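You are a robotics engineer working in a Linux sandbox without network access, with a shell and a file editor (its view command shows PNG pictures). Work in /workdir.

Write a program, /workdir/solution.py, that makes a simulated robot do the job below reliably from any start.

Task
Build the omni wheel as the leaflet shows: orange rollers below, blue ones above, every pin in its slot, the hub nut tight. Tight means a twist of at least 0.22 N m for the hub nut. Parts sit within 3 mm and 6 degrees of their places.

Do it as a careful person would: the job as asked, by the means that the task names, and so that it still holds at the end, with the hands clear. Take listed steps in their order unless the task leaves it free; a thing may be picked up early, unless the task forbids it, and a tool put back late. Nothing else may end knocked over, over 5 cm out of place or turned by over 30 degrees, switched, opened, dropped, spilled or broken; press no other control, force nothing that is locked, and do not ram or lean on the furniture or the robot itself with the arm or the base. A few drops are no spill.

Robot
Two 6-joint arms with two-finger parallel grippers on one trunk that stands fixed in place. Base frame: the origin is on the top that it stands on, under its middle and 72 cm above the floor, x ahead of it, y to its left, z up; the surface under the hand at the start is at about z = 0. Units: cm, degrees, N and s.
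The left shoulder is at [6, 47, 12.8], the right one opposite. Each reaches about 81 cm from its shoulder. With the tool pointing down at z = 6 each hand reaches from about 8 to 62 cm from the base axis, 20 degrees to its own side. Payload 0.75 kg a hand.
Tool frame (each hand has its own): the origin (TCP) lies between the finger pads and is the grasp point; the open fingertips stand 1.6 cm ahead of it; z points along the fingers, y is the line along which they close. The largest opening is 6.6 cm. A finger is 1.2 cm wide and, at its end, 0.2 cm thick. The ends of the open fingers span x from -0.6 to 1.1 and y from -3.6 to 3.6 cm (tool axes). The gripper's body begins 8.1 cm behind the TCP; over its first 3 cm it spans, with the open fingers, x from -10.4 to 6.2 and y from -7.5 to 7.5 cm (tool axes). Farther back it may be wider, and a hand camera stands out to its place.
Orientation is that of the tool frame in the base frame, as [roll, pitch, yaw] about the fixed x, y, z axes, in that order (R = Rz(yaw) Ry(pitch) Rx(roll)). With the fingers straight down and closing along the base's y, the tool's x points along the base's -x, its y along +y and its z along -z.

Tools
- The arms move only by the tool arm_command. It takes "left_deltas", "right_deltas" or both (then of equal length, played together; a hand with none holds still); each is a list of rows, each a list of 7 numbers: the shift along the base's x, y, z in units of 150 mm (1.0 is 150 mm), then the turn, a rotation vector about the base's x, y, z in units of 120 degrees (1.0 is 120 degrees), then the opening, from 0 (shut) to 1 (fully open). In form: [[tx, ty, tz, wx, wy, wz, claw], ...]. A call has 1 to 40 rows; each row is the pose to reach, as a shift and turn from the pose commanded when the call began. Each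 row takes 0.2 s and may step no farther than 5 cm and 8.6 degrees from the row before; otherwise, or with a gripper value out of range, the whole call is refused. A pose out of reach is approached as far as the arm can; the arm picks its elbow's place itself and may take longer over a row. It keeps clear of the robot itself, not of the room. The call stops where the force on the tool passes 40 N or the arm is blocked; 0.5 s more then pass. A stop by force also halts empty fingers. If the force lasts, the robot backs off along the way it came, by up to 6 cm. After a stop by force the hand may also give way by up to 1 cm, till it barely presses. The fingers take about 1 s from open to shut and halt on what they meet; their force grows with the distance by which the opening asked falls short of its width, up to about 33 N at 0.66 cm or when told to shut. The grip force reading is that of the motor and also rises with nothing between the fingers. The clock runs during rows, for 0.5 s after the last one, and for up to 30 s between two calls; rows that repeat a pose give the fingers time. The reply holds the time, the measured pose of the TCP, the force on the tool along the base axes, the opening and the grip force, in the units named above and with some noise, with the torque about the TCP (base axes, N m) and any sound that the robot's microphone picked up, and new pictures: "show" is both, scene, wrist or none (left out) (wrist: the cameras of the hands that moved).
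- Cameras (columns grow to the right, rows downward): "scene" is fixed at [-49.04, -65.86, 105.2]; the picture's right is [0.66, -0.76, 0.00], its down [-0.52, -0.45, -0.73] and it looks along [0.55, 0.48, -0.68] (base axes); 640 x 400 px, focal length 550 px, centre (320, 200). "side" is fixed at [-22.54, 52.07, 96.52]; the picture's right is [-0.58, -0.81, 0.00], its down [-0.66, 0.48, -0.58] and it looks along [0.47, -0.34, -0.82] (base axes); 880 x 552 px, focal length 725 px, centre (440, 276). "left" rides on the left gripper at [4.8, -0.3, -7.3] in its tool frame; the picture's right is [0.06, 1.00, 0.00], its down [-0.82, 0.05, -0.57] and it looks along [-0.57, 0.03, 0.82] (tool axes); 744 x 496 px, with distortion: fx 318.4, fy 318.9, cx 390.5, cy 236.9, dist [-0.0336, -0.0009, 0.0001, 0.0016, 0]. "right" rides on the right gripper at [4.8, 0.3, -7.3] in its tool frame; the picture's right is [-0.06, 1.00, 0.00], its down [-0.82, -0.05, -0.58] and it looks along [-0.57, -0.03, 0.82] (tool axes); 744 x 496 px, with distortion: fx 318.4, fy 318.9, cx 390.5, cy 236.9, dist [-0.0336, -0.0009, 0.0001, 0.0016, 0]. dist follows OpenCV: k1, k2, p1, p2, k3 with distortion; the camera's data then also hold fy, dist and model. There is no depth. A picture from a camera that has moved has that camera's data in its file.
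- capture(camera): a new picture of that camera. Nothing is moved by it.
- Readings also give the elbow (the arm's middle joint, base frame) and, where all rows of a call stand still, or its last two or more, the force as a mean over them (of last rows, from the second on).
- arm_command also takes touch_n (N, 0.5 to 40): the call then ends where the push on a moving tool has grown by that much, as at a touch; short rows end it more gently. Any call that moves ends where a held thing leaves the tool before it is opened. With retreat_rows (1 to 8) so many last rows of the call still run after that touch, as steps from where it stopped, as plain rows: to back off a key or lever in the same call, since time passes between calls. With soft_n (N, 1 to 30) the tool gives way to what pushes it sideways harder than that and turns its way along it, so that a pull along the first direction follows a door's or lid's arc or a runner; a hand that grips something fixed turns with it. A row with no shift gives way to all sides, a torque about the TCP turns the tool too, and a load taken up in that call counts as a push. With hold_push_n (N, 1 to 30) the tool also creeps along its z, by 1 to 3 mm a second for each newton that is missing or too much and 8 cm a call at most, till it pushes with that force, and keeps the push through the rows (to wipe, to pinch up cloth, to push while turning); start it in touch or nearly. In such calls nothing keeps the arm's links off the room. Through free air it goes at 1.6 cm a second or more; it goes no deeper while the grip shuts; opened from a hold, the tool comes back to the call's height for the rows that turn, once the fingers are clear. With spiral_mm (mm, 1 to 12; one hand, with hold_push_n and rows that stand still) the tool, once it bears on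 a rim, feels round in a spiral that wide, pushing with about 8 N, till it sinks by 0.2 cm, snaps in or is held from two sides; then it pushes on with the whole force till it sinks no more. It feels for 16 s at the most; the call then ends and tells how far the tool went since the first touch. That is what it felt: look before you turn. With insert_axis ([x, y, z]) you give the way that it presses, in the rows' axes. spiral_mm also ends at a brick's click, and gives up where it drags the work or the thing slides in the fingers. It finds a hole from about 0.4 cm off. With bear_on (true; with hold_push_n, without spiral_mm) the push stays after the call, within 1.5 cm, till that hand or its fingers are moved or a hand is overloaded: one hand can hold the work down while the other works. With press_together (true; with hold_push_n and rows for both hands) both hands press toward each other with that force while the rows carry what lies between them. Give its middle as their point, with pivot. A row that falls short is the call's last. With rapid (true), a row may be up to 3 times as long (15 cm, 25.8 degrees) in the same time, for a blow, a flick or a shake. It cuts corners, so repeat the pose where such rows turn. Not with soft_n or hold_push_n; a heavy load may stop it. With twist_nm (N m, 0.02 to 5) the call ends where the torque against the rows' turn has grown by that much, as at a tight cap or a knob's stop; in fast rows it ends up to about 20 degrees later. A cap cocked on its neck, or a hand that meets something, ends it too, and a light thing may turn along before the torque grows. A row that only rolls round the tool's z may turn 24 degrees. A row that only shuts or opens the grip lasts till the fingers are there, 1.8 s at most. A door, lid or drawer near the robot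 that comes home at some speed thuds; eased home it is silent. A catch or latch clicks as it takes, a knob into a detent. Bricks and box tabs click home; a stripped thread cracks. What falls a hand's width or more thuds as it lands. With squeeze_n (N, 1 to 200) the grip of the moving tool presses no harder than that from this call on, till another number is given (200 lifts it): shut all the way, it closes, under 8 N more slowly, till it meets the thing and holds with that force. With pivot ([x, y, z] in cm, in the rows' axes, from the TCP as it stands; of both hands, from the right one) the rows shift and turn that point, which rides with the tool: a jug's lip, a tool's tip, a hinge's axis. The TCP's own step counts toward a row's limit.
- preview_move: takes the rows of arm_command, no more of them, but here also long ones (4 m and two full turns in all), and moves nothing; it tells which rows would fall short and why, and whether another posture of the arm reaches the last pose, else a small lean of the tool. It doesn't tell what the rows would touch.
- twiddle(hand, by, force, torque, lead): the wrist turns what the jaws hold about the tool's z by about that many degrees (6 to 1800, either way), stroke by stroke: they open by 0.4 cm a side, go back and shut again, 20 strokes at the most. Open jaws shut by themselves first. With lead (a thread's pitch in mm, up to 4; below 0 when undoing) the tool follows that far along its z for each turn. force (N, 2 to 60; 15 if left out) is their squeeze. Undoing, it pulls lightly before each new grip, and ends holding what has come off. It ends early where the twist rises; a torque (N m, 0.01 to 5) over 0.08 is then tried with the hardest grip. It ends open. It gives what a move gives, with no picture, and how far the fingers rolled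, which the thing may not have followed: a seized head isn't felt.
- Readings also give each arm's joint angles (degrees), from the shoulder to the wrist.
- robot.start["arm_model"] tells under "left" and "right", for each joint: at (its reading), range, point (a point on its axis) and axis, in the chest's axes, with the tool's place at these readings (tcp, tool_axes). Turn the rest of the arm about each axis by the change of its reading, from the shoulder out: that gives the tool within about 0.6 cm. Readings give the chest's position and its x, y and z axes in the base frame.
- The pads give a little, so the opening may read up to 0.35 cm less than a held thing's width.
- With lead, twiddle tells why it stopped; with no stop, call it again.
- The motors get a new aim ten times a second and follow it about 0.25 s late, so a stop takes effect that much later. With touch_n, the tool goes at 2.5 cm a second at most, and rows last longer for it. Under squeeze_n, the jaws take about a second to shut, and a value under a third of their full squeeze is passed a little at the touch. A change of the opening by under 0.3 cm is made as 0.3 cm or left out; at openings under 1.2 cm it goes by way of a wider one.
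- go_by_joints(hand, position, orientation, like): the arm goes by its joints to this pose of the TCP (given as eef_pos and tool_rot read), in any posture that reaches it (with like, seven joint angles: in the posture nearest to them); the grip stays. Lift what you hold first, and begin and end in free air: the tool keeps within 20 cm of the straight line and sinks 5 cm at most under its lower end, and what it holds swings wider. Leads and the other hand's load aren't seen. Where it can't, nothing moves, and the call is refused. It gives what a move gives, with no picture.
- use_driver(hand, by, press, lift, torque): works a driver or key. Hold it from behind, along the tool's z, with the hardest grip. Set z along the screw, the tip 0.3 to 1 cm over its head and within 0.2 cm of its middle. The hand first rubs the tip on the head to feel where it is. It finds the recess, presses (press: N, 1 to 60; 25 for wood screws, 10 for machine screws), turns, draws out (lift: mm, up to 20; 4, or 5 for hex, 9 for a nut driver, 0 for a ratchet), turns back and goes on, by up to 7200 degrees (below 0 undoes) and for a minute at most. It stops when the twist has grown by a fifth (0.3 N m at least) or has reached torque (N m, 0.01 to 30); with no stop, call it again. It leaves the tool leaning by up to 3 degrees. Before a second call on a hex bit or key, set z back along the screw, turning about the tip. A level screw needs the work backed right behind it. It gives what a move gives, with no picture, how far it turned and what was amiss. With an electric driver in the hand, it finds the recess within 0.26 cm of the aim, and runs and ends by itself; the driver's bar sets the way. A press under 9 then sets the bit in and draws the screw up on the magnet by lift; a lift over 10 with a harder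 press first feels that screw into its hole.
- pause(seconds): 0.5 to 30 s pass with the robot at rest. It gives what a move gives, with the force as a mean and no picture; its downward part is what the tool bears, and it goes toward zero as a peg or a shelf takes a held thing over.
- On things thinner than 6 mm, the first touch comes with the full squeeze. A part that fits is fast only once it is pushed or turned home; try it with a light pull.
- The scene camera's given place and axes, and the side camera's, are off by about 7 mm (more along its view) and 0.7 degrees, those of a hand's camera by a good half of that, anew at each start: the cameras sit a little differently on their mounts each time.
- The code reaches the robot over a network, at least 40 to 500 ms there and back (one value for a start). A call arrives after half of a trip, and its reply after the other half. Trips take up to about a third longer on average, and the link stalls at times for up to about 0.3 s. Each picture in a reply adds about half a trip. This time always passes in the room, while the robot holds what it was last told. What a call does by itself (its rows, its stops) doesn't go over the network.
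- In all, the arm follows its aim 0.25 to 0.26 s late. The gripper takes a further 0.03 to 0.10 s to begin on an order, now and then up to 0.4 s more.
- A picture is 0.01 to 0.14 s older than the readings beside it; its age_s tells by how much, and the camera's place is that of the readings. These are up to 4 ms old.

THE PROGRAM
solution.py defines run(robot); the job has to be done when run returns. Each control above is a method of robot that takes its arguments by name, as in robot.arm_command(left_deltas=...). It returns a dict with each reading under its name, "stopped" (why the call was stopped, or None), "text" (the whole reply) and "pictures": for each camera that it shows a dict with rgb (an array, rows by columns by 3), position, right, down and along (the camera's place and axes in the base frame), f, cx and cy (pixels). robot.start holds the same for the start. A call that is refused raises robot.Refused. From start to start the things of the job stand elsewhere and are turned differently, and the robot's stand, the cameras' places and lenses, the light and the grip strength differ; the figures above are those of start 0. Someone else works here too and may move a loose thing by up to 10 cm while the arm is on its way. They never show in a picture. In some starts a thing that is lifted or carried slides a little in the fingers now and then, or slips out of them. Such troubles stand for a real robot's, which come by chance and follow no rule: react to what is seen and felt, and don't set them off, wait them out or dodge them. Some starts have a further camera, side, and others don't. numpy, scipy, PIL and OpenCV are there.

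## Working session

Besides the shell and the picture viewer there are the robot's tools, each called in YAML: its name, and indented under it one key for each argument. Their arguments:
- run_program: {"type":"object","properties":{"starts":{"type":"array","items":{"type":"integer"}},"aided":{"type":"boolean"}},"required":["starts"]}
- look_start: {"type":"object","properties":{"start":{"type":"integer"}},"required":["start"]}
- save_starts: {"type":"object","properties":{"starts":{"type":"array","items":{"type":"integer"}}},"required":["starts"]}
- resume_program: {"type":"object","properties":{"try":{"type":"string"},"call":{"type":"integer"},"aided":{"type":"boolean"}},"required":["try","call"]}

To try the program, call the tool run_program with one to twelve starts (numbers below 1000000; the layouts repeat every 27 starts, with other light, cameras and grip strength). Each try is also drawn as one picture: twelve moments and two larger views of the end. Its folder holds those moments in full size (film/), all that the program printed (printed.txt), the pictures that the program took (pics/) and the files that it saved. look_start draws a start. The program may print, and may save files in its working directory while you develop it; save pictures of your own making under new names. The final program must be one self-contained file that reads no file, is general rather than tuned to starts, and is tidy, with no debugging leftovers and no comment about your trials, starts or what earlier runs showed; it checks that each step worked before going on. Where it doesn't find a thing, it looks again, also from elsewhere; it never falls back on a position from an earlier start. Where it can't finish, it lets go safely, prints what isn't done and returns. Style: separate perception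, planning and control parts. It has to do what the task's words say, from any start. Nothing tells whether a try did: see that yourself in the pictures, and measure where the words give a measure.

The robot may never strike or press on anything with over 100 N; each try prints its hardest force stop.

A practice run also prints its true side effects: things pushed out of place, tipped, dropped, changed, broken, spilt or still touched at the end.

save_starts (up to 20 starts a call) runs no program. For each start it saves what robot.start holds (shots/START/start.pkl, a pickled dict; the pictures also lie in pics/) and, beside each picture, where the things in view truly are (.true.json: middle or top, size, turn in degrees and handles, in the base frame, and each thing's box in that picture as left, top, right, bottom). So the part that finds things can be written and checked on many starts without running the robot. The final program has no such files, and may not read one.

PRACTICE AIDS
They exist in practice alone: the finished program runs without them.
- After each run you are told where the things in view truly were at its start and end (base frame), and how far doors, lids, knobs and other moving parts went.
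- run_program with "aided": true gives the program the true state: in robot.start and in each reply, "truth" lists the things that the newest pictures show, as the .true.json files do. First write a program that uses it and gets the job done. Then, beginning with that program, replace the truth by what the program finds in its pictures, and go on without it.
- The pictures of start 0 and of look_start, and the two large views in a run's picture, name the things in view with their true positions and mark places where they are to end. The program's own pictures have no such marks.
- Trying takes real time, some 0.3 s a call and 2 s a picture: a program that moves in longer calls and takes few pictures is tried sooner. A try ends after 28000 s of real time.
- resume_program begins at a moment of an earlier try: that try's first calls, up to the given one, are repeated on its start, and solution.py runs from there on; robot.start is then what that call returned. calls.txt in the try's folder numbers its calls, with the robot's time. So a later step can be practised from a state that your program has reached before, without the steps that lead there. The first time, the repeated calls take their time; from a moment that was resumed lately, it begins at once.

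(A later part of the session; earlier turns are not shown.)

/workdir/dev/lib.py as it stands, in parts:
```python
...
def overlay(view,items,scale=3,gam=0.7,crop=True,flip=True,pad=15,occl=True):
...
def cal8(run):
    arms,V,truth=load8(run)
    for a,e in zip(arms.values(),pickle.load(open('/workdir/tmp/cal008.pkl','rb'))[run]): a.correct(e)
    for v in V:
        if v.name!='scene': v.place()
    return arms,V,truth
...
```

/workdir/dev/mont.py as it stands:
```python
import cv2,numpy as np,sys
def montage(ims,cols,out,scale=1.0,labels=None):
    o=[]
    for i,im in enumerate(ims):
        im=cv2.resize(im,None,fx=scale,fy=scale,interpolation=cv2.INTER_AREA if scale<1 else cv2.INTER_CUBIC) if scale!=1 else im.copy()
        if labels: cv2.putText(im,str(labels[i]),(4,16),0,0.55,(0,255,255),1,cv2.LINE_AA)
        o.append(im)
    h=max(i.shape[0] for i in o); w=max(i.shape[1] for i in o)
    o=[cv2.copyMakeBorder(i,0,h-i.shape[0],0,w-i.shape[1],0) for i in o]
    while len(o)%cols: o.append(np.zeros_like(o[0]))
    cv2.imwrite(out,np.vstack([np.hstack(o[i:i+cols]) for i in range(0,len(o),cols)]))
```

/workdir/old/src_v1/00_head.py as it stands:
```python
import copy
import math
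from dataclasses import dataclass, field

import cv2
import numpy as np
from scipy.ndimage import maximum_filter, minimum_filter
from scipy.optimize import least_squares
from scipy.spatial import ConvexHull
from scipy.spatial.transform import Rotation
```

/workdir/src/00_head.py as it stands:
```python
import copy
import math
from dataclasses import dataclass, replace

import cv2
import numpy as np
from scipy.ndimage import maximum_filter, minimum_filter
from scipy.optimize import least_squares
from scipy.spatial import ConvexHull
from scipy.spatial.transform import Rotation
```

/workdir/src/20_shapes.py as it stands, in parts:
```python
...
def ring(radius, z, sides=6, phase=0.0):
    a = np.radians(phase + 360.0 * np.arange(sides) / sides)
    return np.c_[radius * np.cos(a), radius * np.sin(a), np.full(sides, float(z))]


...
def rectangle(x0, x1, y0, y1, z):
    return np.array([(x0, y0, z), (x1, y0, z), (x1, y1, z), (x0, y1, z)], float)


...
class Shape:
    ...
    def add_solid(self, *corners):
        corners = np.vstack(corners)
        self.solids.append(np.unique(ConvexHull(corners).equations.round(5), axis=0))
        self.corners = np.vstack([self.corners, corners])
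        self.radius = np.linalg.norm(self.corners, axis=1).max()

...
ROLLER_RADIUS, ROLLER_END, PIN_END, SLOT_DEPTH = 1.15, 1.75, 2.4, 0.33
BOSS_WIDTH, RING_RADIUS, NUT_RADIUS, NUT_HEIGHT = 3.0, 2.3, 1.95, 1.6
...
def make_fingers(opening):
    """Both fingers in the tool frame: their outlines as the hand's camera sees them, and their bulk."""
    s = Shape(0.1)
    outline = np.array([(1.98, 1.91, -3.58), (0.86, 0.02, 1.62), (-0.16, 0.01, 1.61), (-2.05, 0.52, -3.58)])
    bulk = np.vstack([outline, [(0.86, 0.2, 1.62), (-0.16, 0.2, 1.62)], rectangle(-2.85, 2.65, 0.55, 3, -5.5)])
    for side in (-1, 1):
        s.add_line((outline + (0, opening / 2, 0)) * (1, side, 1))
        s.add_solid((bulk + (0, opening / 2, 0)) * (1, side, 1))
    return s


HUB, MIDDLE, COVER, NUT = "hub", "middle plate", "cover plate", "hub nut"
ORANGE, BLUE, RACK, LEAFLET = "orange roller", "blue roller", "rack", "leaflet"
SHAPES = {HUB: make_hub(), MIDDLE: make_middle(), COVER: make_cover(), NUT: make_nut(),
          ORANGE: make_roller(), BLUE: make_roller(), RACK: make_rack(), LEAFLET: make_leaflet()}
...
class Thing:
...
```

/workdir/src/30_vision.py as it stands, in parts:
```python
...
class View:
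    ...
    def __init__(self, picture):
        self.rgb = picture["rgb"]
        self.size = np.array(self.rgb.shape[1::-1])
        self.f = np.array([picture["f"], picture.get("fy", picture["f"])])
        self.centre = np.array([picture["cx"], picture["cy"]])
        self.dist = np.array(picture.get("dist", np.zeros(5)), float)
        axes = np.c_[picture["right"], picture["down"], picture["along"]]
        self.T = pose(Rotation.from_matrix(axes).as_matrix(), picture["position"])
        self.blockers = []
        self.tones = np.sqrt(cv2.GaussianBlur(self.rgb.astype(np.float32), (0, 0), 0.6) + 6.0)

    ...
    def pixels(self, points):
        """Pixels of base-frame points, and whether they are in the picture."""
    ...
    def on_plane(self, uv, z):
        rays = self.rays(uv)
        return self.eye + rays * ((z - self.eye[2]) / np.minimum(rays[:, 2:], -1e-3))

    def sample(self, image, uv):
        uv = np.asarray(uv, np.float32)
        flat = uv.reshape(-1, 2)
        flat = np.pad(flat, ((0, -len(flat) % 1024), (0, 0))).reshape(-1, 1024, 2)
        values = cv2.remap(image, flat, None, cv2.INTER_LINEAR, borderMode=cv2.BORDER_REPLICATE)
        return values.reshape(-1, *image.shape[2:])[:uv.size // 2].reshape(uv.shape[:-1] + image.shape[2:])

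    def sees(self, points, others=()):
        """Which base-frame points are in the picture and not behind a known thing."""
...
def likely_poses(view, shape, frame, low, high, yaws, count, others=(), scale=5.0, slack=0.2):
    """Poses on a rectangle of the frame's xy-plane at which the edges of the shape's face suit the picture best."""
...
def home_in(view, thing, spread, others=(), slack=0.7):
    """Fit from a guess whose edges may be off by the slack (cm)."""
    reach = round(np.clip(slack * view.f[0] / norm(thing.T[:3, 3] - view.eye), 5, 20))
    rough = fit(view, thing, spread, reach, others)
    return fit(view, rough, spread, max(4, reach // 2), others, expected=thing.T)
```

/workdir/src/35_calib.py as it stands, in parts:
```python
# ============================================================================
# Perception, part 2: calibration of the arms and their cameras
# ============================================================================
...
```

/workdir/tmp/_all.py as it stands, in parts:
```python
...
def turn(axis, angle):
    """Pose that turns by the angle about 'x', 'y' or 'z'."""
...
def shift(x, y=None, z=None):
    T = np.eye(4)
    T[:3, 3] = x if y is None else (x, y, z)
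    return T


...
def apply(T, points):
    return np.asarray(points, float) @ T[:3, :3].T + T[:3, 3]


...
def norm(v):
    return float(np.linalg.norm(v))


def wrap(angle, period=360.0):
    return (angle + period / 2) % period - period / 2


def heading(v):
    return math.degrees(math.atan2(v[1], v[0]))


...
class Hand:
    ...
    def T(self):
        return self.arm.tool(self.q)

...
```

View /workdir/tmp/a.png

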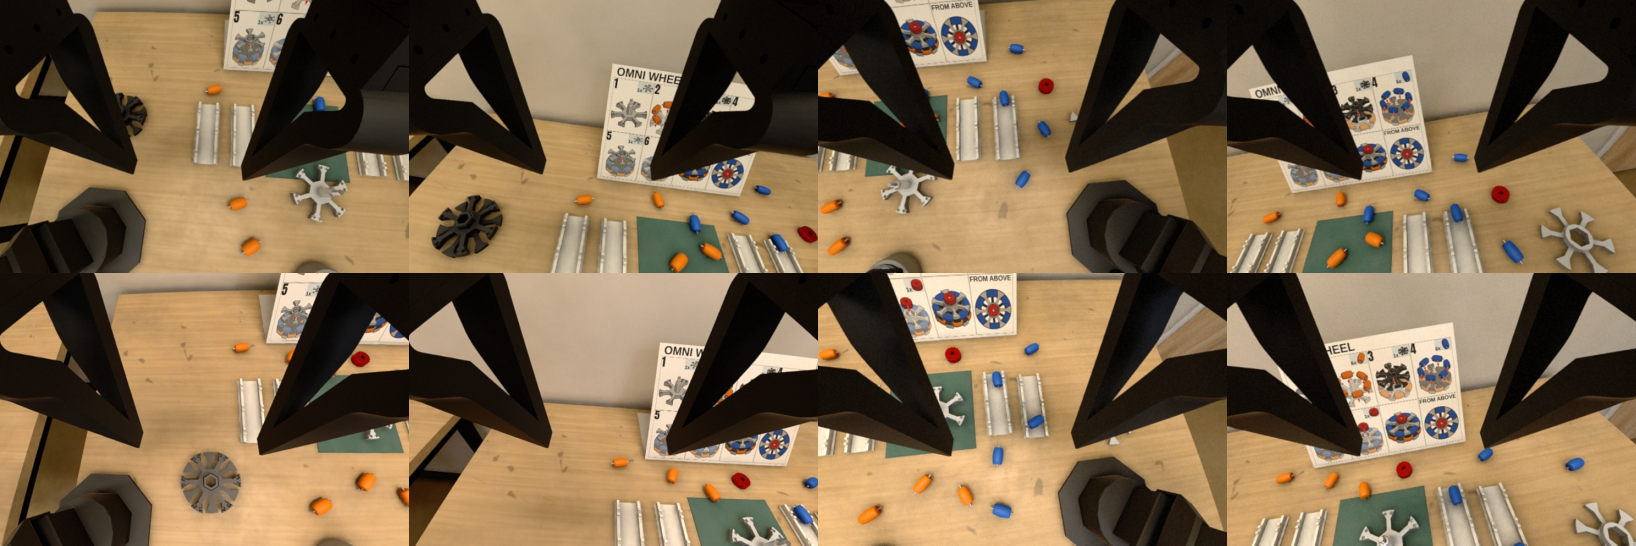

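```bash
cd /workdir && cat > src/32_find.py <<'EOF'
# ============================================================================
# Perception, part 2: finding things
# ============================================================================

TABLE_LOW, TABLE_HIGH = np.array([-6.0, -72.0]), np.array([68.0, 72.0])
LYING = np.array([1.5, 1.5, 0.3, 0.5, 0.5, 20.0])   # doubt in the pose of a thing that lies flat on the table


def colour_mask(view, kind):
    r, g, b = cv2.GaussianBlur(view.rgb.astype(np.float32), (0, 0), 0.8).transpose(2, 0, 1)
    if kind == BLUE:
        mask = (b > 1.5 * r + 6) & (b > 1.3 * g)
    elif kind == ORANGE:
        mask = (r > 35) & (b < 0.25 * r) & (g > 0.3 * r) & (g < 0.55 * r + 0.1 * (r - 4 * b))
    else:
        mask = (r > 30) & (b < 0.3 * r) & (g < 0.26 * r)
    return binary_fill_holes(mask).astype(np.uint8)


def colour_share(view, thing, others=()):
    """How much of what should show of a roller or of the nut has its colour."""
    if thing.kind == NUT:
        inside = ring(1.3, NUT_HEIGHT, 16)
    else:
        inside = np.vstack([apply(turn("y", 90), ring(0.6, x, 6)) for x in np.linspace(-1.3, 1.3, 5)])
    points = apply(thing.T, inside)
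    points = points[view.sees(points, others)]
    if len(points) < 0.3 * len(inside):
        return 0.0
    return float(view.sample(colour_mask(view, thing.kind), view.pixels(points)[0]).mean())


def find_coloured(view, kind, others=(), height=0.0):
    """All rollers of a colour, or the nut, as lying on a surface of that height."""
    mask, found = colour_mask(view, kind), []
    middle = NUT_HEIGHT / 2 if kind == NUT else ROLLER_RADIUS
    for _ in range(40):
        depth = cv2.distanceTransform(mask, cv2.DIST_L2, 5)
        uv = np.argwhere(depth == depth.max())[0][::-1]
        if depth.max() < 3:
            break
        cv2.circle(mask, uv.tolist(), round(1.5 * depth.max()), 0, -1)
        p = view.on_plane(uv, height + middle)[0]
        thickness = depth.max() * norm(p - view.eye) / view.f[0]
        if (p[:2] < TABLE_LOW).any() or (p[:2] > TABLE_HIGH).any() or thickness < 0.6 or not view.sees(p[None], others)[0]:
            continue
        if kind == NUT:
            guesses = [shift(p - (0, 0, middle))]
        else:
            guesses = [shift(p) @ turn("z", yaw) for yaw in range(0, 180, 30)]
        fits = [home_in(view, Thing(kind, T), LYING, [*others, *found]) for T in guesses]
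        best = max(fits, key=lambda thing: thing.support)
        if best.support > 0.4 and colour_share(view, best, others) > 0.75:
            found.append(best)
            outline = cv2.convexHull(view.pixels(apply(best.T, best.shape.corners))[0].round().astype(np.int32))
            cv2.fillConvexPoly(mask, outline, 0)
    return found


def find_outlined(view, kind, count, others=(), low=TABLE_LOW, high=TABLE_HIGH, height=0.0):
    """The likeliest places of a hub, plate or rack that lies flat in a rectangle of the table."""
    yaws = np.arange(0, 180, 4) if kind == RACK else np.arange(0, 60, 5)
    guesses = likely_poses(view, SHAPES[kind], shift(0, 0, height), low, high, yaws, count, others, scale=4.0)
    return [home_in(view, Thing(kind, T), LYING * (1, 1, 2, 2, 2, 0.3), others) for score, T in guesses if score > 0.12]


def find_leaflet(view):
    """The likeliest pose of the leaflet, which leans back somewhere ahead, facing the robot."""
    guesses = []
    for x in np.arange(42, 62, 1.5):
        for yaw in (-10, -5, 0, 5, 10):
            frame = shift(x, 0, 0.55) @ turn("z", yaw - 90) @ turn("x", 60)
            guesses += [(score, T) for score, T in likely_poses(view, SHAPES[LEAFLET], frame, (-50, -2), (50, 32), [0], 3, scale=2.5, slack=0.35)
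                        if abs(T[2, 3] - 0.55) < 1]
    guesses = sorted(guesses, key=lambda guess: -guess[0])[:3]
    return [home_in(view, Thing(LEAFLET, T), (2, 1, 2, 2, 4, 2), slack=1.2) for _, T in guesses]
EOF
sed -i 's/from scipy.ndimage import maximum_filter, minimum_filter/from scipy.ndimage import binary_fill_holes, maximum_filter, minimum_filter/' src/00_head.py
sed -i 's/part 2: calibration/part 3: calibration/' src/35_calib.py
cat > dev/t16.py <<'EOF'
from lib import *
ims=[]
for run in sorted(os.path.basename(r) for r in glob.glob('/workdir/runs/008*')):
    arms,V,truth=cal8(run)
    for v in V:
        if v.name!='survey': continue
        t0=time.time(); L=find_leaflet(v); t1=time.time()
        print(run,v.arm.side,[(round(l.support,2),l.count,l.T[:3,3].round(1).tolist(),round(heading(l.T[:3,0]))) for l in L[:2]],round(t1-t0,1))
EOF
cd dev && python3 t16.py
```

```text
008_start1 left [(0.31, 437, [52.8, 28.6, -1.9], -90), (0.29, 435, [50.9, 29.7, -0.4], -92)] 1.1
008_start1 left [(0.77, 318, [50.5, -11.2, 0.7], -89), (0.75, 319, [50.8, -11.6, 0.2], -89)] 1.4
008_start1 right [(0.75, 220, [50.8, -11.5, 0.4], -90), (0.75, 220, [50.6, -11.4, 0.6], -89)] 1.0
008_start1 right [(0.75, 532, [50.5, -11.4, 0.8], -89), (0.75, 532, [50.5, -11.4, 0.8], -89)] 1.4
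008_start11 left [(0.19, 452, [50.1, 28.5, 0.8], -91), (0.19, 453, [50.4, 28.5, 0.6], -92)] 1.1
008_start11 left [(0.54, 416, [51.0, -2.0, 0.8], -91), (0.41, 421, [50.5, -1.8, 0.9], -93)] 1.7
008_start11 right [(0.78, 212, [50.9, -2.3, 1.0], -91), (0.69, 214, [51.2, -2.3, 0.6], -91)] 1.0
008_start11 right [(0.71, 401, [51.1, -2.3, 0.8], -92), (0.71, 401, [51.1, -2.3, 0.8], -92)] 1.3
008_start12 left [(0.16, 381, [49.3, 34.7, 1.2], -87), (0.16, 416, [50.1, 34.7, 0.6], -90)] 1.0
008_start12 left [(0.45, 368, [50.5, 4.5, 1.2], -90), (0.43, 355, [50.8, 4.4, 1.3], -88)] 1.5
008_start12 right [(0.27, 439, [51.4, -26.5, 0.1], -92), (0.76, 197, [51.1, 4.4, 0.9], -88)] 1.2
008_start12 right [(0.61, 458, [51.4, 4.2, 0.8], -91), (0.49, 456, [51.9, 4.2, 0.6], -94)] 1.4
008_start13 left [(0.27, 449, [51.6, 28.5, -1.3], -87), (0.28, 421, [50.6, 29.4, -0.6], -90)] 1.1
008_start13 left [(0.75, 338, [51.7, -12.0, 0.3], -90), (0.72, 338, [51.3, -11.6, 0.9], -89)] 1.9
008_start13 right [(0.74, 239, [51.5, -11.9, 0.8], -90), (0.63, 244, [50.4, -12.0, 1.2], -86)] 1.1
008_start13 right [(0.74, 514, [51.3, -11.8, 0.9], -90), (0.74, 514, [51.3, -11.8, 0.9], -90)] 1.3
008_start17 left [(0.2, 418, [49.6, 25.5, 1.2], -84), (0.3, 432, [50.5, 26.0, -0.6], -89)] 1.2
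008_start17 left [(0.73, 390, [51.3, -5.0, 0.6], -92), (0.73, 390, [51.6, -5.2, 0.3], -93)] 1.4
008_start17 right [(0.79, 186, [51.1, -5.1, 0.9], -92), (0.8, 186, [51.4, -5.1, 0.7], -92)] 1.0
008_start17 right [(0.67, 419, [50.9, -5.3, 0.8], -90), (0.75, 413, [51.3, -5.2, 0.7], -92)] 1.3
008_start24 left [(0.29, 412, [50.5, 27.1, 0.6], -92), (0.49, 231, [49.7, 7.1, 1.4], -91)] 1.1
008_start24 left [(0.4, 510, [50.5, 27.1, 1.1], -90), (0.31, 525, [51.9, 27.4, 0.6], -96)] 1.5
008_start24 right [(0.81, 152, [51.2, 6.3, 0.9], -90), (0.79, 152, [51.1, 6.3, 0.8], -90)] 1.0
008_start24 right [(0.73, 368, [51.2, 6.1, 0.9], -91), (0.73, 368, [51.2, 6.1, 0.8], -91)] 1.5
008_start4 left [(0.25, 431, [49.7, 31.2, 0.9], -92), (0.25, 431, [49.8, 31.1, 0.7], -92)] 1.1
008_start4 left [(0.69, 418, [51.1, 0.3, 0.6], -90), (0.68, 418, [51.1, 0.3, 0.6], -90)] 1.4
008_start4 right [(0.72, 193, [51.1, 0.2, 0.4], -89), (0.69, 192, [51.3, 0.2, 0.3], -90)] 1.2
008_start4 right [(0.69, 436, [50.8, 0.1, 0.6], -90), (0.69, 436, [50.8, 0.1, 0.6], -90)] 1.3
008_start9 left [(0.78, 256, [51.9, 14.7, 0.7], -90), (0.42, 370, [50.4, 25.1, 1.8], -86)] 1.0
008_start9 left [(0.54, 532, [51.3, 24.9, 0.9], -88), (0.73, 479, [51.9, 14.8, 0.8], -90)] 1.3
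008_start9 right [(0.14, 451, [51.0, -26.9, 0.4], -89), (0.17, 458, [50.1, -26.3, 0.3], -94)] 1.0
008_start9 right [(0.61, 353, [50.8, 14.0, 1.1], -92), (0.5, 354, [51.7, 14.6, 0.3], -90)] 1.4
```

```bash
cd /workdir && cat > dev/t17.py <<'EOF'
from lib import *
ims=[]
def merit(t): return (t.support-0.35)*t.count
for run in sorted(os.path.basename(r) for r in glob.glob('/workdir/runs/008*')):
    arms,V,truth=cal8(run); SV=[v for v in V if v.name=='survey']
    t0=time.time()
    leaf=max([l for v in SV[1::2] for l in find_leaflet(v)],key=merit)
    tr=[t for t in truth if t['name'] in('roller','hub nut')]; got={}
    t1=time.time(); fp=[]
    for v in SV:
        F=[f for k in (ORANGE,BLUE,NUT) for f in find_coloured(v,k,[leaf])]
        for f in F:
            d=[norm(f.T[:2,3]-t['centre'][:2]) for t in tr]; i=int(np.argmin(d))
            if d[i]>2: fp.append((f.kind,f.T[:3,3].round(1),round(f.support,2)))
            else: got.setdefault(i,[]).append((round(f.support,2),round(d[i],1),round(wrap(heading(f.T[:3,0])-tr[i]['yaw'],180)) if f.kind!=NUT else 0))
        t2=time.time()
        R=find_outlined(v,RACK,8,[leaf])
        if run in('008_start4','008_start13'): ims.append(overlay(v,F+[leaf]+[r for r in R if r.support>0.45],1,crop=False))
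        print('   racks',[(round(r.support,2),r.count,r.T[:2,3].round(1).tolist(),round(wrap(heading(r.T[:3,0]),180))) for r in R if r.support>.4],round(time.time()-t2,1))
    print(run,round(t1-t0,1),round(time.time()-t1,1),'missing',[tr[i]['centre'] for i in range(len(tr)) if i not in got],'false',fp)
    print('   ',[max(g) for g in got.values()])
montage(ims,2,'/workdir/tmp/a.png',1)
EOF
cd dev && python3 t17.py
```

```text
   racks [(0.86, 545, [32.5, 15.7], -7), (0.84, 583, [32.3, 24.4], 0), (0.57, 559, [32.7, 19.7], 0)] 0.9
   racks [(0.49, 334, [32.8, 23.9], -1), (0.56, 457, [36.5, 24.4], 0), (0.53, 369, [32.9, 19.4], -1), (0.62, 320, [32.6, 19.9], 0), (0.56, 318, [32.9, 16.2], -7), (0.43, 429, [36.0, 19.9], 0)] 0.8
   racks [(0.46, 605, [32.1, -25.2], 0), (0.51, 559, [32.2, -20.6], 0), (0.8, 488, [32.1, -15.6], 0), (0.67, 261, [32.1, -11.1], 0)] 0.9
   racks [(0.77, 414, [32.0, -24.6], 0), (0.46, 376, [32.4, -16.1], 0), (0.47, 408, [31.9, -20.6], 0)] 0.8
008_start1 2.7 6.6 missing [] false []
    [(0.87, 0.4, -1), (0.83, 0.5, 0), (0.87, 0.4, 0), (0.82, 0.4, -2), (0.91, 0.5, -1), (0.85, 0.2, -2), (0.84, 0.3, 1), (0.81, 0.3, 0), (0.9, 0.3, 0), (0.88, 0.3, -1), (0.8, 0.3, 0), (0.8, 0.1, -1), (0.92, 0.3, 0)]
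   racks [(0.74, 555, [24.8, 22.0], 14)] 0.9
   racks [] 0.9
   racks [(0.74, 558, [31.7, -20.6], -1), (0.47, 580, [31.6, -25.7], 0), (0.78, 559, [31.6, -29.6], -1)] 0.9
   racks [(0.51, 303, [31.9, -29.1], -1), (0.44, 298, [31.5, -21.2], -1), (0.83, 300, [31.6, -29.6], -1), (0.51, 441, [36.2, -29.6], -1)] 0.8
008_start11 2.5 6.6 missing [[27.1, -10.0, 1.3]] false []
    [(0.82, 0.2, 0), (0.86, 0.2, 0), (0.53, 0.5, 90), (0.81, 0.2, -1), (0.88, 0.3, -1), (0.82, 0.2, 0), (0.84, 0.1, -1), (0.83, 0.3, -1), (0.87, 0.3, -1), (0.86, 0.4, -1), (0.7, 0.5, 0), (0.79, 0.7, 0)]
   racks [(0.75, 583, [31.3, 25.0], 1), (0.47, 559, [31.6, 20.9], 1), (0.75, 583, [31.3, 25.0], 1), (0.51, 394, [31.6, 16.6], 1)] 0.9
   racks [(0.43, 366, [31.6, 24.5], 1), (0.42, 183, [53.8, 17.6], 89), (0.76, 285, [31.6, 16.1], 1), (0.46, 328, [31.8, 21.2], 1)] 0.8
   racks [(0.55, 545, [32.4, -15.2], 5), (0.8, 581, [32.5, -24.0], 2), (0.54, 559, [32.7, -20.0], 2)] 0.8
   racks [(0.52, 335, [32.2, -24.6], 1), (0.42, 560, [39.6, -23.8], 2)] 0.9
008_start12 2.6 6.0 missing [[25.5, 7.9, 1.3], [12.9, 21.1, 1.1], [46.3, 9.6, 1.1], [46.8, 32.4, 1.1], [31.3, 7.4, 1.3], [17.5, 13.3, 1.1], [26.6, 0.4, 1.3]] false []
    [(0.87, 0.1, 2), (0.86, 0.3, 1), (0.87, 1.2, 1), (0.86, 1.4, 2), (0.79, 1.4, 0), (0.87, 1.3, 2)]
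   racks [(0.87, 418, [31.7, 14.7], 0)] 0.9
   racks [(0.45, 300, [53.7, 1.3], -90), (0.49, 242, [53.6, -2.9], -90), (0.55, 276, [32.0, 15.1], 0), (0.5, 256, [53.6, -5.1], -90), (0.42, 374, [48.8, 67.4], 0), (0.51, 413, [36.5, 14.6], 0)] 1.5
   racks [(0.81, 583, [32.2, -25.5], 1), (0.8, 537, [30.7, -34.1], -1)] 1.4
   racks [(0.47, 315, [30.9, -33.8], -1), (0.77, 377, [32.2, -25.5], 1), (0.47, 236, [53.5, -6.5], -90), (0.43, 239, [53.4, -2.2], -90), (0.46, 398, [33.2, -21.7], 0)] 1.1
008_start13 2.6 9.7 missing [] false []
    [(0.82, 0.2, 0), (0.88, 0.2, 0), (0.82, 0.4, 0), (0.58, 0.8, -3), (0.78, 0.1, 6), (0.88, 0.1, 0), (0.8, 0.1, 2), (0.91, 0.1, 0), (0.76, 0.3, 0), (0.85, 0.2, 0), (0.86, 0.2, 1), (0.79, 0.1, -1), (0.88, 0.1, 0)]
   racks [(0.82, 488, [35.6, 15.2], 3)] 1.0
   racks [(0.47, 442, [36.6, 15.8], 3), (0.41, 425, [37.0, 10.7], 3), (0.48, 399, [35.7, 10.7], 3), (0.49, 226, [53.3, -8.5], 88), (0.46, 233, [53.0, -14.2], 88)] 1.2
   racks [(0.86, 583, [31.1, -25.7], -1), (0.86, 539, [31.2, -34.8], -1), (0.44, 561, [31.1, -29.6], -1), (0.46, 257, [53.0, -17.5], 88), (0.45, 535, [38.9, -34.9], -1)] 1.3
   racks [(0.45, 361, [37.3, 15.3], -2), (0.94, 312, [31.0, -34.8], -1), (0.66, 443, [34.9, -34.8], -1), (0.61, 455, [36.0, -34.8], -1), (0.48, 483, [38.4, -34.9], -1), (0.47, 350, [31.3, -29.8], -1), (0.41, 321, [35.6, 10.4], 0)] 1.2
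008_start17 3.0 9.5 missing [] false []
    [(0.82, 0.4, -1), (0.9, 0.6, -1), (0.88, 0.5, 0), (0.89, 0.4, 0), (0.86, 0.5, -1), (0.92, 0.7, 0), (0.89, 0.7, -1), (0.76, 0.8, -1), (0.93, 0.8, -1), (0.86, 0.9, 0), (0.78, 0.6, 0), (0.78, 0.7, 0), (0.84, 0.7, -1)]
   racks [(0.55, 536, [31.4, 34.2], 0), (0.45, 561, [31.4, 29.6], 0), (0.49, 607, [31.0, 25.1], 0), (0.4, 258, [53.3, 12.6], 89)] 1.0
   racks [(0.51, 278, [31.4, -9.1], 0), (0.46, 318, [31.3, 34.2], 0), (0.53, 283, [31.8, -5.1], 0), (0.45, 351, [31.8, 25.2], 0)] 0.9
   racks [(0.54, 513, [31.5, -14.8], 0), (0.77, 308, [31.3, -9.8], 0)] 1.5
   racks [(0.56, 376, [31.7, -14.8], 0), (0.52, 516, [36.1, -14.2], 0), (0.49, 324, [31.7, -9.9], 4), (0.62, 311, [31.7, -5.5], 1), (0.59, 137, [53.8, 17.0], 89)] 1.1
008_start24 4.0 7.3 missing [[23.4, 4.3, 1.3], [27.1, 12.2, 1.3], [15.7, 26.7, 1.1], [48.3, 33.5, 1.1], [20.0, 38.0, 1.1]] false []
    [(0.86, 0.5, 1), (0.87, 0.5, 1), (0.83, 0.6, 0), (0.86, 0.5, 1), (0.88, 0.5, 1), (0.9, 0.3, 0), (0.69, 0.8, 0), (0.86, 0.4, 1)]
   racks [(0.43, 561, [32.0, 20.2], -2), (0.77, 583, [31.7, 24.7], 0), (0.8, 351, [31.9, 15.6], 0)] 0.9
   racks [(0.54, 534, [36.9, 24.6], 0), (0.81, 372, [31.7, 24.6], 0), (0.62, 459, [34.6, 24.6], 0), (0.5, 353, [32.3, 16.0], 0), (0.52, 378, [32.0, 20.6], 0), (0.41, 540, [37.2, 20.1], -1)] 0.9
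   racks [(0.77, 524, [32.1, -15.2], 0), (0.74, 583, [31.4, -24.7], 0), (0.58, 537, [31.8, -20.0], 0)] 0.9
   racks [(0.44, 374, [32.2, -15.9], 0), (0.44, 434, [31.4, -25.4], 0), (0.45, 377, [30.8, -20.2], 4), (0.45, 421, [32.4, -24.3], 0), (0.41, 246, [31.6, 14.8], 1)] 0.8
008_start4 2.9 6.9 missing [] false []
    [(0.92, 0.1, 0), (0.91, 0.1, 0), (0.92, 0.1, 0), (0.79, 0.1, 0), (0.82, 0.1, 1), (0.84, 0.3, 0), (0.84, 0.1, 2), (0.84, 0.4, 0), (0.84, 0.3, 0), (0.9, 0.3, 1), (0.76, 0.2, 0), (0.87, 0.2, 0), (0.81, 0.2, 0)]
   racks [(0.58, 536, [32.0, 34.1], 1), (0.84, 581, [31.7, 26.2], 0)] 0.9
   racks [(0.51, 332, [31.9, 34.2], 1), (0.41, 463, [36.7, 34.7], 2), (0.45, 261, [32.1, -9.1], 0), (0.66, 417, [33.9, 26.2], 0), (0.53, 271, [32.5, -5.2], 0)] 0.8
   racks [(0.5, 475, [32.2, -14.9], 1)] 0.8
   racks [(0.49, 166, [54.2, 15.2], 89)] 0.8
008_start9 2.8 6.2 missing [] false []
    [(0.88, 0.1, 1), (0.7, 0.2, -3), (0.77, 0.2, -3), (0.89, 0.3, -1), (0.8, 0.4, 0), (0.91, 0.3, -1), (0.88, 0.4, 0), (0.88, 0.3, 0), (0.89, 0.6, 1), (0.88, 0.4, 1), (0.91, 0.4, 0), (0.71, 0.4, -1), (0.8, 0.4, 0)]
```

View /workdir/tmp/a.png

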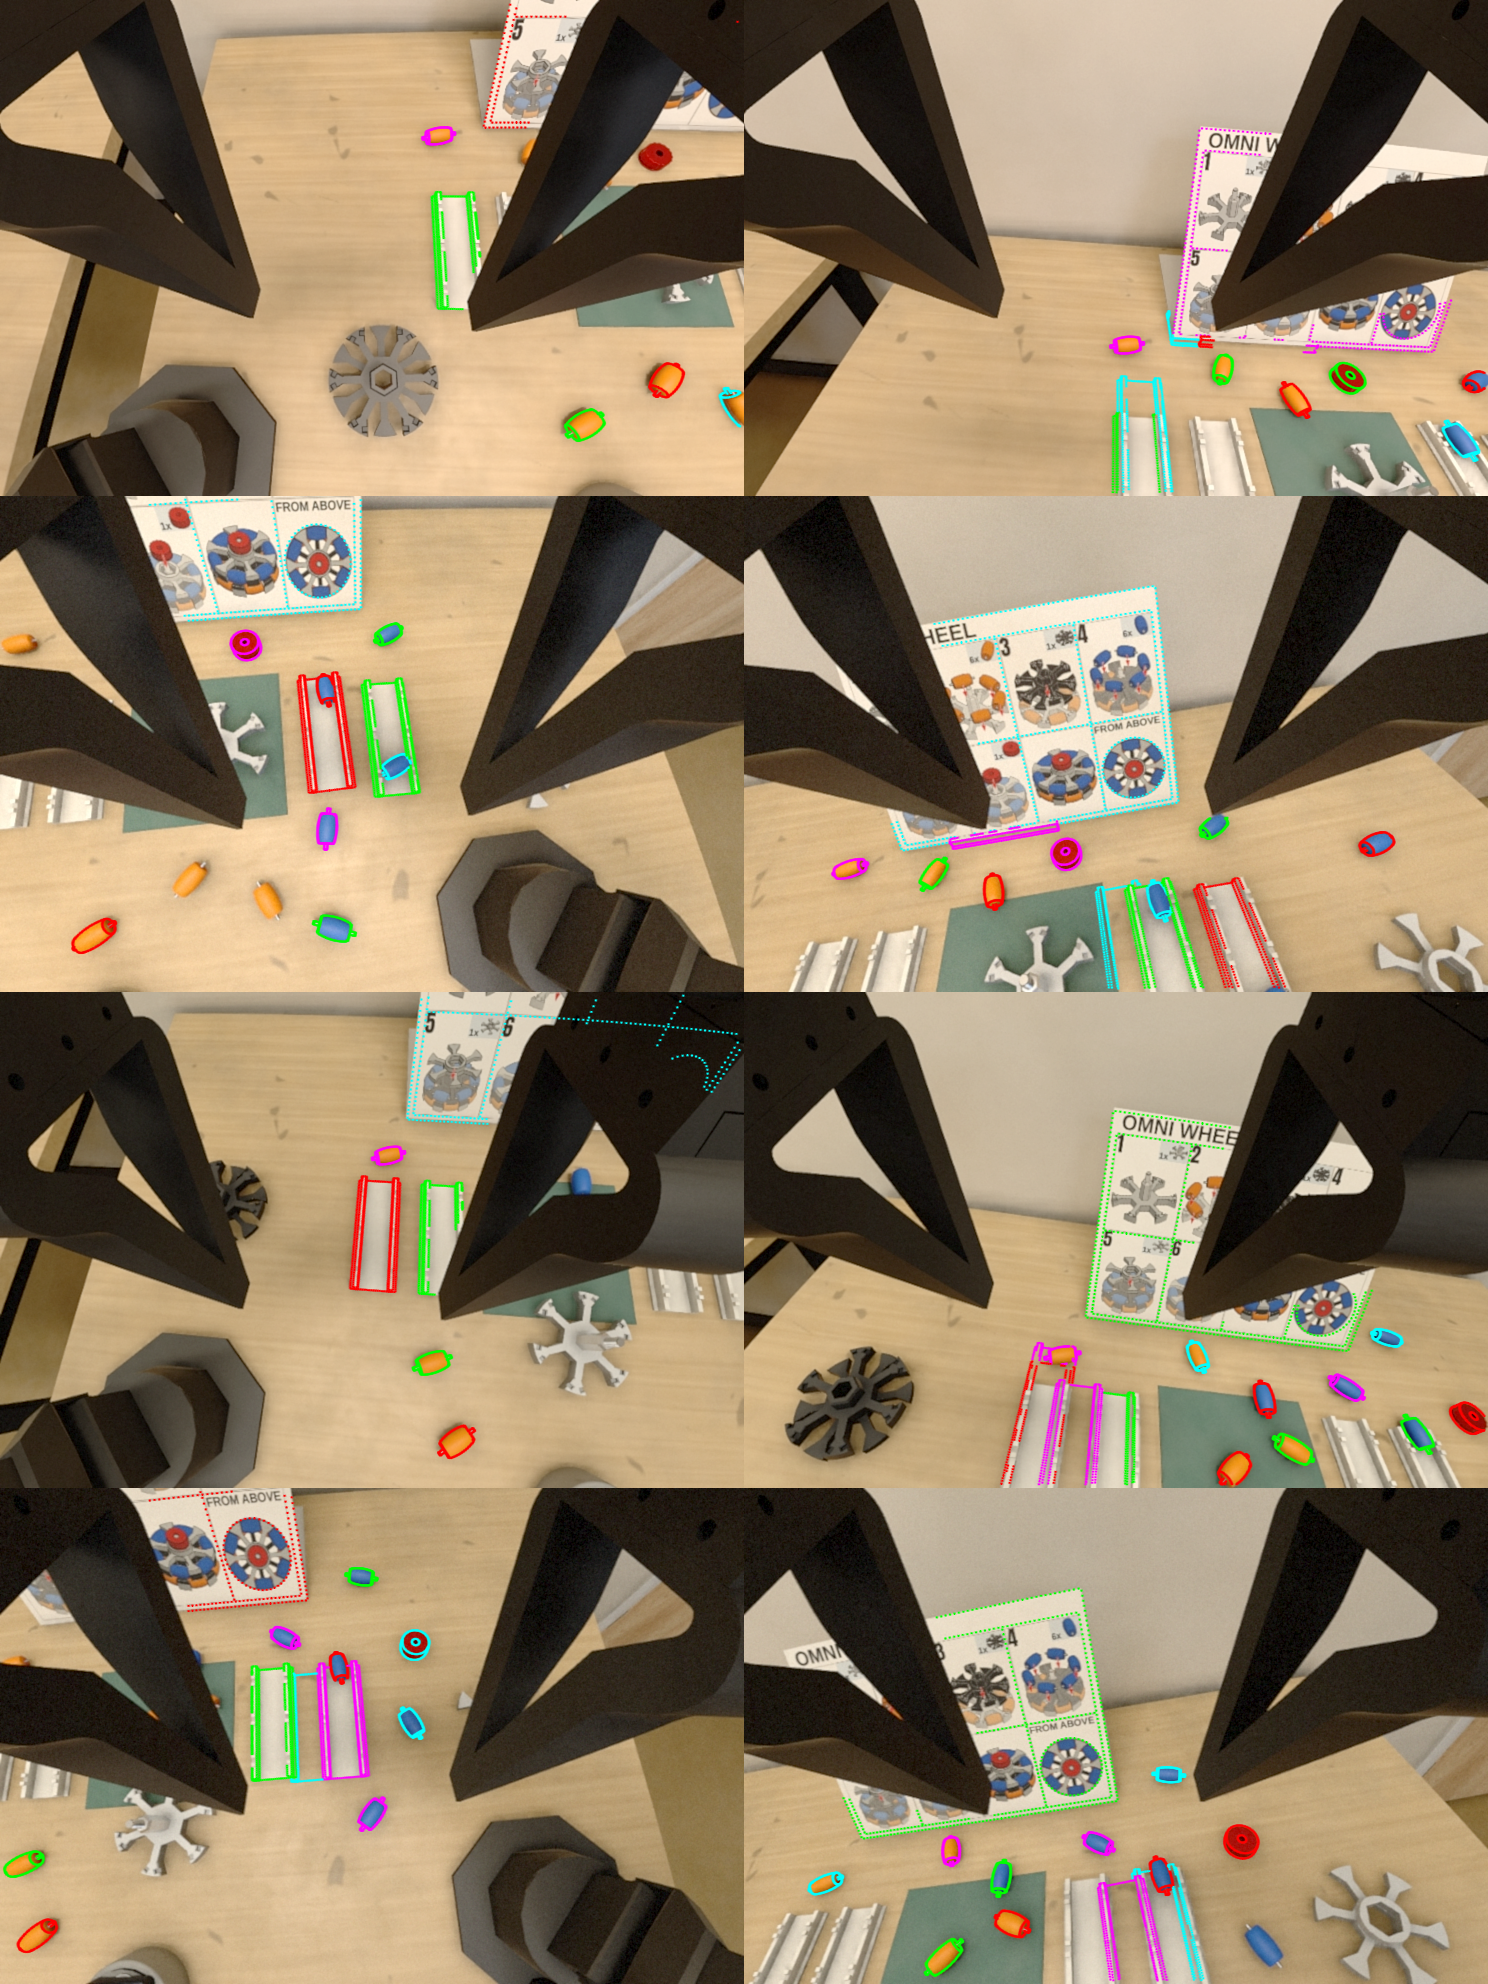

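```bash
cd /workdir && cat > dev/t18.py <<'EOF'
from lib import *
rows=[]
def stats(v,truth,name):
    out={}
    for k,t in enumerate([t for t in truth if t['name'] in('roller','hub nut')]):
        kind='N' if t['name']=='hub nut' else 'O' if k<6 else 'B'
        p=np.array([t['centre']])
        if not v.sees(p)[0]: continue
        uv=v.pixels(p)[0][0].round().astype(int)
        c=np.median(v.rgb[uv[1]-2:uv[1]+3,uv[0]-2:uv[0]+3].reshape(-1,3),0)
        out.setdefault(kind,[]).append(c)
    g=np.stack(np.meshgrid(np.arange(5,45,2.),np.arange(-50,50,2.),[0.]),-1).reshape(-1,3); g=g[v.sees(g)]
    if len(g)<20: return
    w=np.median(v.sample(v.rgb,v.pixels(g)[0]),0)
    print(name,'wood',w.astype(int),' '.join(f"{k} {np.median(c,0).astype(int)} max {np.max(c,0).astype(int)}" for k,c in out.items()))
for run in sorted(os.path.basename(r) for r in glob.glob('/workdir/runs/008*')):
    arms,V,truth=cal8(run); SV=[v for v in V if v.name=='survey']
    for v in SV[::2]: stats(v,truth,run[4:]+v.arm.side[0])
EOF
cd dev && python3 t18.py
```

```text
start1l wood [161 135  97] O [204 108  23] max [209 114  31] B [ 55  97 165] max [ 55  97 165]
start1r wood [166 142 101] O [195 109  24] max [195 109  24] B [ 51  97 165] max [ 61 100 165] N [123   5   2] max [123   5   2]
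start11l wood [199 149  94] O [245 120  17] max [255 133  39] B [ 78 108 161] max [ 79 110 162]
start11r wood [181 153 105] O [227 124  31] max [241 136  52] B [ 54 100 166] max [ 60 104 170] N [108   5   2] max [108   5   2]
start12l wood [253 203 142] O [255 172  79] max [255 180  92] B [102 145 231] max [106 147 232]
start12r wood [235 192 141] O [250 135  29] max [255 143  38] B [ 64 106 180] max [100 140 228] N [154   9   2] max [154   9   2]
start13l wood [204 158 106] O [254 136  26] max [255 136  45]
start13r wood [215 173 120] O [255 151  56] max [255 156  69] B [ 61 108 184] max [ 79 119 192] N [173  10   4] max [173  10   4]
start17l wood [208 170 121] O [252 135  24] max [255 154  70] B [ 87 128 205] max [ 87 128 205]
start17r wood [179 147 104] O [221 113  10] max [226 124  41] B [ 52  96 163] max [ 66 105 171] N [123   6   2] max [123   6   2]
start24l wood [254 218 147] O [255 177  69] max [255 195 100] B [ 76 134 216] max [ 85 141 225]
start24r wood [232 186 128] O [207 103   8] max [207 103   8] B [ 95 130 202] max [ 96 132 203] N [141  11   5] max [141  11   5]
start4l wood [180 147  98] O [236 127  33] max [239 127  36]
start4r wood [184 151 103] O [244 130  32] max [245 131  32] B [ 55  92 153] max [ 66 105 170] N [130   9   2] max [130   9   2]
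start9l wood [189 151 105] O [227 115  14] max [247 128  28] B [ 64 104 174] max [ 70 104 178]
start9r wood [175 139  92] B [ 50  89 147] max [ 74 105 160]
```

```bash
cd /workdir && python3 - <<'EOF'
p='/workdir/src/32_find.py'
s=open(p).read()
a=s.index("def colour_mask"); b=s.index("def find_outlined")
s=s[:a]+'''def colour_mask(view, kind):
    """Which pixels have the colour of a roller, the nut or a rack."""
    if kind not in view.masks:
        r, g, b = cv2.GaussianBlur(view.rgb.astype(np.float32), (0, 0), 0.8).transpose(2, 0, 1)
        if kind == BLUE:
            mask = binary_fill_holes((b > 1.5 * r + 6) & (b > 1.3 * g))
        elif kind == ORANGE:
            vivid = (r > 35) & (b < 0.25 * r) & (g < 0.65 * r - 0.4 * b)
            mask = binary_fill_holes((vivid | (r - b > 145)) & (g > 0.3 * r))
        elif kind == NUT:
            mask = binary_fill_holes((r > 30) & (b < 0.3 * r) & (g < 0.26 * r))
        else:
            mask = (r > 50) & (b > 0.68 * r) & (g < 1.1 * r)
        view.masks[kind] = mask.astype(np.uint8)
    return view.masks[kind]


def colour_share(view, thing, others=()):
    """How much of what should show of a roller, the nut or a rack has its colour."""
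    if thing.kind == NUT:
        inside = ring(1.3, NUT_HEIGHT, 16)
    elif thing.kind == RACK:
        inside = np.array([(x, y, 0.35) for x in np.linspace(-7.5, 7.5, 16) for y in (-1, 1)])
    else:
        inside = np.vstack([apply(turn("y", 90), ring(0.6, x, 6)) for x in np.linspace(-1.3, 1.3, 5)])
    points = apply(thing.T, inside)
    points = points[view.sees(points, others)]
    if len(points) < 0.3 * len(inside):
        return 0.0
    return float(view.sample(colour_mask(view, thing.kind), view.pixels(points)[0]).mean())


def find_coloured(view, kind, others=(), height=0.0):
    """All rollers of a colour, or the nut, as lying on a surface of that height."""
    mask, found = colour_mask(view, kind).copy(), []
    middle = NUT_HEIGHT / 2 if kind == NUT else ROLLER_RADIUS
    for _ in range(60):
        depth = cv2.distanceTransform(mask, cv2.DIST_L2, 5)
        if depth.max() < 3:
            break
        labels = cv2.connectedComponents((depth > 0.7 * depth.max()).astype(np.uint8))[1]
        uv = np.argwhere(labels == labels.flat[depth.argmax()]).mean(0)[::-1]
        mask[labels == labels.flat[depth.argmax()]] = 0
        cv2.circle(mask, uv.round().astype(int).tolist(), round(1.5 * depth.max()), 0, -1)
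        p = view.on_plane(uv, height + middle)[0]
        thickness = depth.max() * norm(p - view.eye) / view.f[0]
        if (p[:2] < TABLE_LOW).any() or (p[:2] > TABLE_HIGH).any() or thickness < 0.5 or not view.sees(p[None], others)[0]:
            continue
        if kind == NUT:
            guesses = [shift(p - (0, 0, middle))]
        else:
            guesses = [shift(p) @ turn("z", yaw) for yaw in range(0, 180, 30)]
        fits = [home_in(view, Thing(kind, T), LYING, [*others, *found]) for T in guesses]
        best = max(fits, key=lambda thing: thing.support)
        if best.support > 0.45 and colour_share(view, best, others) > 0.7:
            found.append(best)
            outline = cv2.convexHull(view.pixels(apply(best.T, best.shape.corners))[0].round().astype(np.int32))
            cv2.fillConvexPoly(mask, outline, 0)
    return found


'''+s[b:]
open(p,'w').write(s)
p='/workdir/src/30_vision.py'
s=open(p).read()
s=s.replace("        self.blockers = []\n","        self.blockers, self.masks = [], {}\n")
open(p,'w').write(s)
p='/workdir/src/20_shapes.py'
s=open(p).read()
s=s.replace('''        s.add_solid((bulk + (0, opening / 2, 0)) * (1, side, 1))
''','''        s.add_solid((bulk + (0, opening / 2, 0)) * (1, side, 1))
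        s.add_solid(*[rectangle(-2.85, 2.65, side * (opening / 2 + 0.55), side * 7.5, z) for z in (-5, -8)])
''')
open(p,'w').write(s)
p='/workdir/dev/t17.py'
s=open(p).read()
s=s.replace("R=find_outlined(v,RACK,8,[leaf])","R=[r for r in find_outlined(v,RACK,14,[leaf]+F) if colour_share(v,r,F+[leaf])>0.88]")
s=s.replace("if run in('008_start4','008_start13')","if run in('008_start24','008_start12')").replace("r.count,r.T","r.count,round(colour_share(v,r,F+[leaf]),2),r.T")
open(p,'w').write(s)
EOF
cd dev && python3 t17.py
```

```text
   racks [(0.86, 545, 1.0, [32.5, 15.7], -7), (0.84, 583, 1.0, [32.3, 24.4], 0)] 1.4
   racks [(0.49, 334, 1.0, [32.8, 23.9], -1), (0.56, 319, 1.0, [32.9, 16.2], -7)] 1.2
   racks [(0.46, 605, 1.0, [32.1, -25.2], 0), (0.8, 488, 1.0, [32.1, -15.6], 0)] 1.4
   racks [(0.77, 414, 1.0, [32.0, -24.6], 0), (0.46, 376, 1.0, [32.4, -16.1], 0), (0.86, 240, 1.0, [32.5, 16.1], -6), (0.41, 264, 0.94, [34.5, 14.6], -8)] 1.7
008_start1 4.2 9.0 missing [] false []
    [(0.86, 0.4, 0), (0.83, 0.5, -1), (0.87, 0.4, 0), (0.82, 0.4, -2), (0.91, 0.5, -1), (0.85, 0.2, -2), (0.85, 0.3, 1), (0.81, 0.3, 0), (0.9, 0.4, 0), (0.88, 0.3, -1), (0.8, 0.3, 0), (0.8, 0.1, -1), (0.92, 0.3, 0)]
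   racks [(0.74, 551, 0.92, [24.8, 22.0], 14)] 1.6
   racks [] 1.6
   racks [(0.74, 558, 1.0, [31.7, -20.6], -1), (0.78, 559, 1.0, [31.6, -29.6], -1)] 1.6
   racks [(0.51, 303, 1.0, [31.9, -29.1], -1), (0.44, 298, 1.0, [31.5, -21.2], -1), (0.83, 300, 1.0, [31.6, -29.6], -1)] 1.3
008_start11 4.5 10.7 missing [[27.1, -10.0, 1.3]] false []
    [(0.82, 0.2, 0), (0.87, 0.2, 0), (0.81, 0.2, -1), (0.53, 0.5, -88), (0.88, 0.3, -1), (0.83, 0.2, 0), (0.84, 0.1, -1), (0.83, 0.3, -1), (0.87, 0.3, 0), (0.86, 0.4, -1), (0.81, 0.8, -3), (0.7, 0.5, 0)]
   racks [(0.75, 583, 1.0, [31.3, 25.0], 1), (0.75, 583, 1.0, [31.3, 25.0], 1), (0.51, 394, 1.0, [31.6, 16.6], 1)] 1.5
   racks [(0.43, 366, 1.0, [31.6, 24.5], 1), (0.76, 285, 1.0, [31.6, 16.1], 1)] 1.6
   racks [(0.55, 545, 1.0, [32.4, -15.2], 5), (0.8, 581, 1.0, [32.5, -24.0], 2)] 1.9
   racks [(0.52, 335, 1.0, [32.2, -24.6], 1), (0.78, 337, 1.0, [32.6, -24.0], 1), (0.55, 311, 1.0, [32.7, -15.5], 2)] 1.5
008_start12 3.9 10.1 missing [[31.3, 7.4, 1.3], [26.6, 0.4, 1.3]] false []
    [(0.85, 0.3, 2), (0.72, 0.4, 1), (0.92, 1.0, 1), (0.83, 1.2, 1), (0.87, 0.1, 2), (0.86, 0.3, 1), (0.87, 1.2, 1), (0.86, 1.4, 2), (0.79, 1.4, 0), (0.83, 0.5, 2), (0.89, 1.3, 1)]
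   racks [(0.87, 418, 1.0, [31.7, 14.7], 0)] 1.6
   racks [(0.55, 276, 1.0, [32.0, 15.1], 0)] 1.7
   racks [(0.81, 565, 1.0, [32.2, -25.5], 1), (0.81, 527, 1.0, [30.7, -34.1], -1)] 1.8
   racks [(0.47, 315, 1.0, [30.9, -33.8], -1), (0.79, 353, 1.0, [32.2, -25.5], 1)] 1.3
008_start13 4.7 10.5 missing [] false []
    [(0.83, 0.2, 1), (0.88, 0.2, 0), (0.82, 0.4, 0), (0.78, 0.1, 7), (0.88, 0.1, 0), (0.8, 0.1, 2), (0.91, 0.1, 0), (0.76, 0.3, 0), (0.84, 0.1, 0), (0.85, 0.2, 0), (0.88, 0.2, 0), (0.78, 0.1, -1), (0.88, 0.1, 0)]
   racks [(0.83, 477, 0.93, [35.6, 15.2], 3)] 1.2
   racks [(0.8, 409, 1.0, [35.6, 15.3], 3), (0.58, 240, 1.0, [31.8, 5.5], -1)] 1.1
   racks [(0.86, 582, 1.0, [31.1, -25.7], -1), (0.86, 539, 1.0, [31.2, -34.8], -1)] 1.2
   racks [(0.94, 312, 1.0, [31.0, -34.8], -1), (0.81, 340, 1.0, [31.2, -25.8], -1)] 1.1
008_start17 3.7 8.0 missing [] false []
    [(0.83, 0.4, -1), (0.9, 0.6, -1), (0.88, 0.4, 0), (0.88, 0.5, 0), (0.85, 0.5, -1), (0.92, 0.7, 0), (0.89, 0.7, -1), (0.76, 0.8, -1), (0.93, 0.8, -1), (0.86, 0.9, 0), (0.81, 0.6, 0), (0.78, 0.7, 0), (0.84, 0.7, -1)]
   racks [(0.55, 536, 1.0, [31.4, 34.2], 0), (0.49, 607, 0.94, [31.0, 25.1], 0)] 1.1
   racks [(0.46, 318, 1.0, [31.3, 34.2], 0), (0.53, 283, 1.0, [31.8, -5.1], 0), (0.45, 351, 1.0, [31.8, 25.2], 0), (0.4, 284, 1.0, [31.5, -13.6], 1)] 1.1
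   racks [(0.54, 513, 1.0, [31.5, -14.8], 0)] 1.1
   racks [(0.56, 376, 1.0, [31.7, -14.8], 0), (0.62, 311, 1.0, [31.7, -5.5], 1)] 1.2
008_start24 3.5 6.7 missing [[23.4, 4.3, 1.3]] false []
    [(0.83, 0.5, 0), (0.85, 0.6, 1), (0.86, 0.7, 0), (0.65, 0.5, 3), (0.88, 0.8, 2), (0.86, 0.5, 1), (0.87, 0.5, 1), (0.83, 0.6, 0), (0.86, 0.5, 1), (0.88, 0.5, 1), (0.9, 0.3, 0), (0.86, 0.4, 0)]
   racks [(0.77, 583, 1.0, [31.7, 24.7], 0), (0.8, 351, 1.0, [31.9, 15.6], 0)] 1.1
   racks [(0.81, 372, 1.0, [31.7, 24.6], 0), (0.5, 353, 1.0, [32.3, 16.0], 0), (0.43, 225, 1.0, [31.9, -14.5], -1)] 1.1
   racks [(0.77, 524, 1.0, [32.1, -15.2], 0), (0.75, 573, 1.0, [31.4, -24.7], 0)] 1.1
   racks [(0.44, 374, 1.0, [32.2, -15.9], 0), (0.75, 381, 1.0, [31.3, -24.8], 0), (0.41, 246, 1.0, [31.6, 14.8], 1)] 1.1
008_start4 3.5 7.5 missing [] false []
    [(0.92, 0.1, 0), (0.91, 0.1, 0), (0.92, 0.1, 0), (0.79, 0.1, 0), (0.83, 0.1, 1), (0.84, 0.3, 0), (0.84, 0.2, 1), (0.84, 0.4, 0), (0.84, 0.3, 0), (0.9, 0.3, 1), (0.76, 0.2, 0), (0.87, 0.2, 0), (0.83, 0.2, 0)]
   racks [(0.58, 536, 1.0, [32.0, 34.1], 1), (0.86, 558, 1.0, [31.7, 26.2], 0)] 1.2
   racks [(0.51, 332, 1.0, [31.9, 34.2], 1), (0.53, 271, 1.0, [32.5, -5.2], 0), (0.88, 268, 1.0, [32.4, -14.5], 0)] 1.1
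   racks [(0.5, 475, 1.0, [32.2, -14.9], 1)] 1.1
   racks [] 1.0
008_start9 3.4 7.1 missing [] false []
    [(0.88, 0.1, 1), (0.89, 0.3, -1), (0.7, 0.2, -2), (0.76, 0.2, -2), (0.8, 0.3, -1), (0.91, 0.3, -1), (0.86, 0.4, 1), (0.88, 0.3, 0), (0.89, 0.6, 1), (0.88, 0.4, 1), (0.91, 0.4, 0), (0.71, 0.4, -1), (0.79, 0.4, 0)]
```

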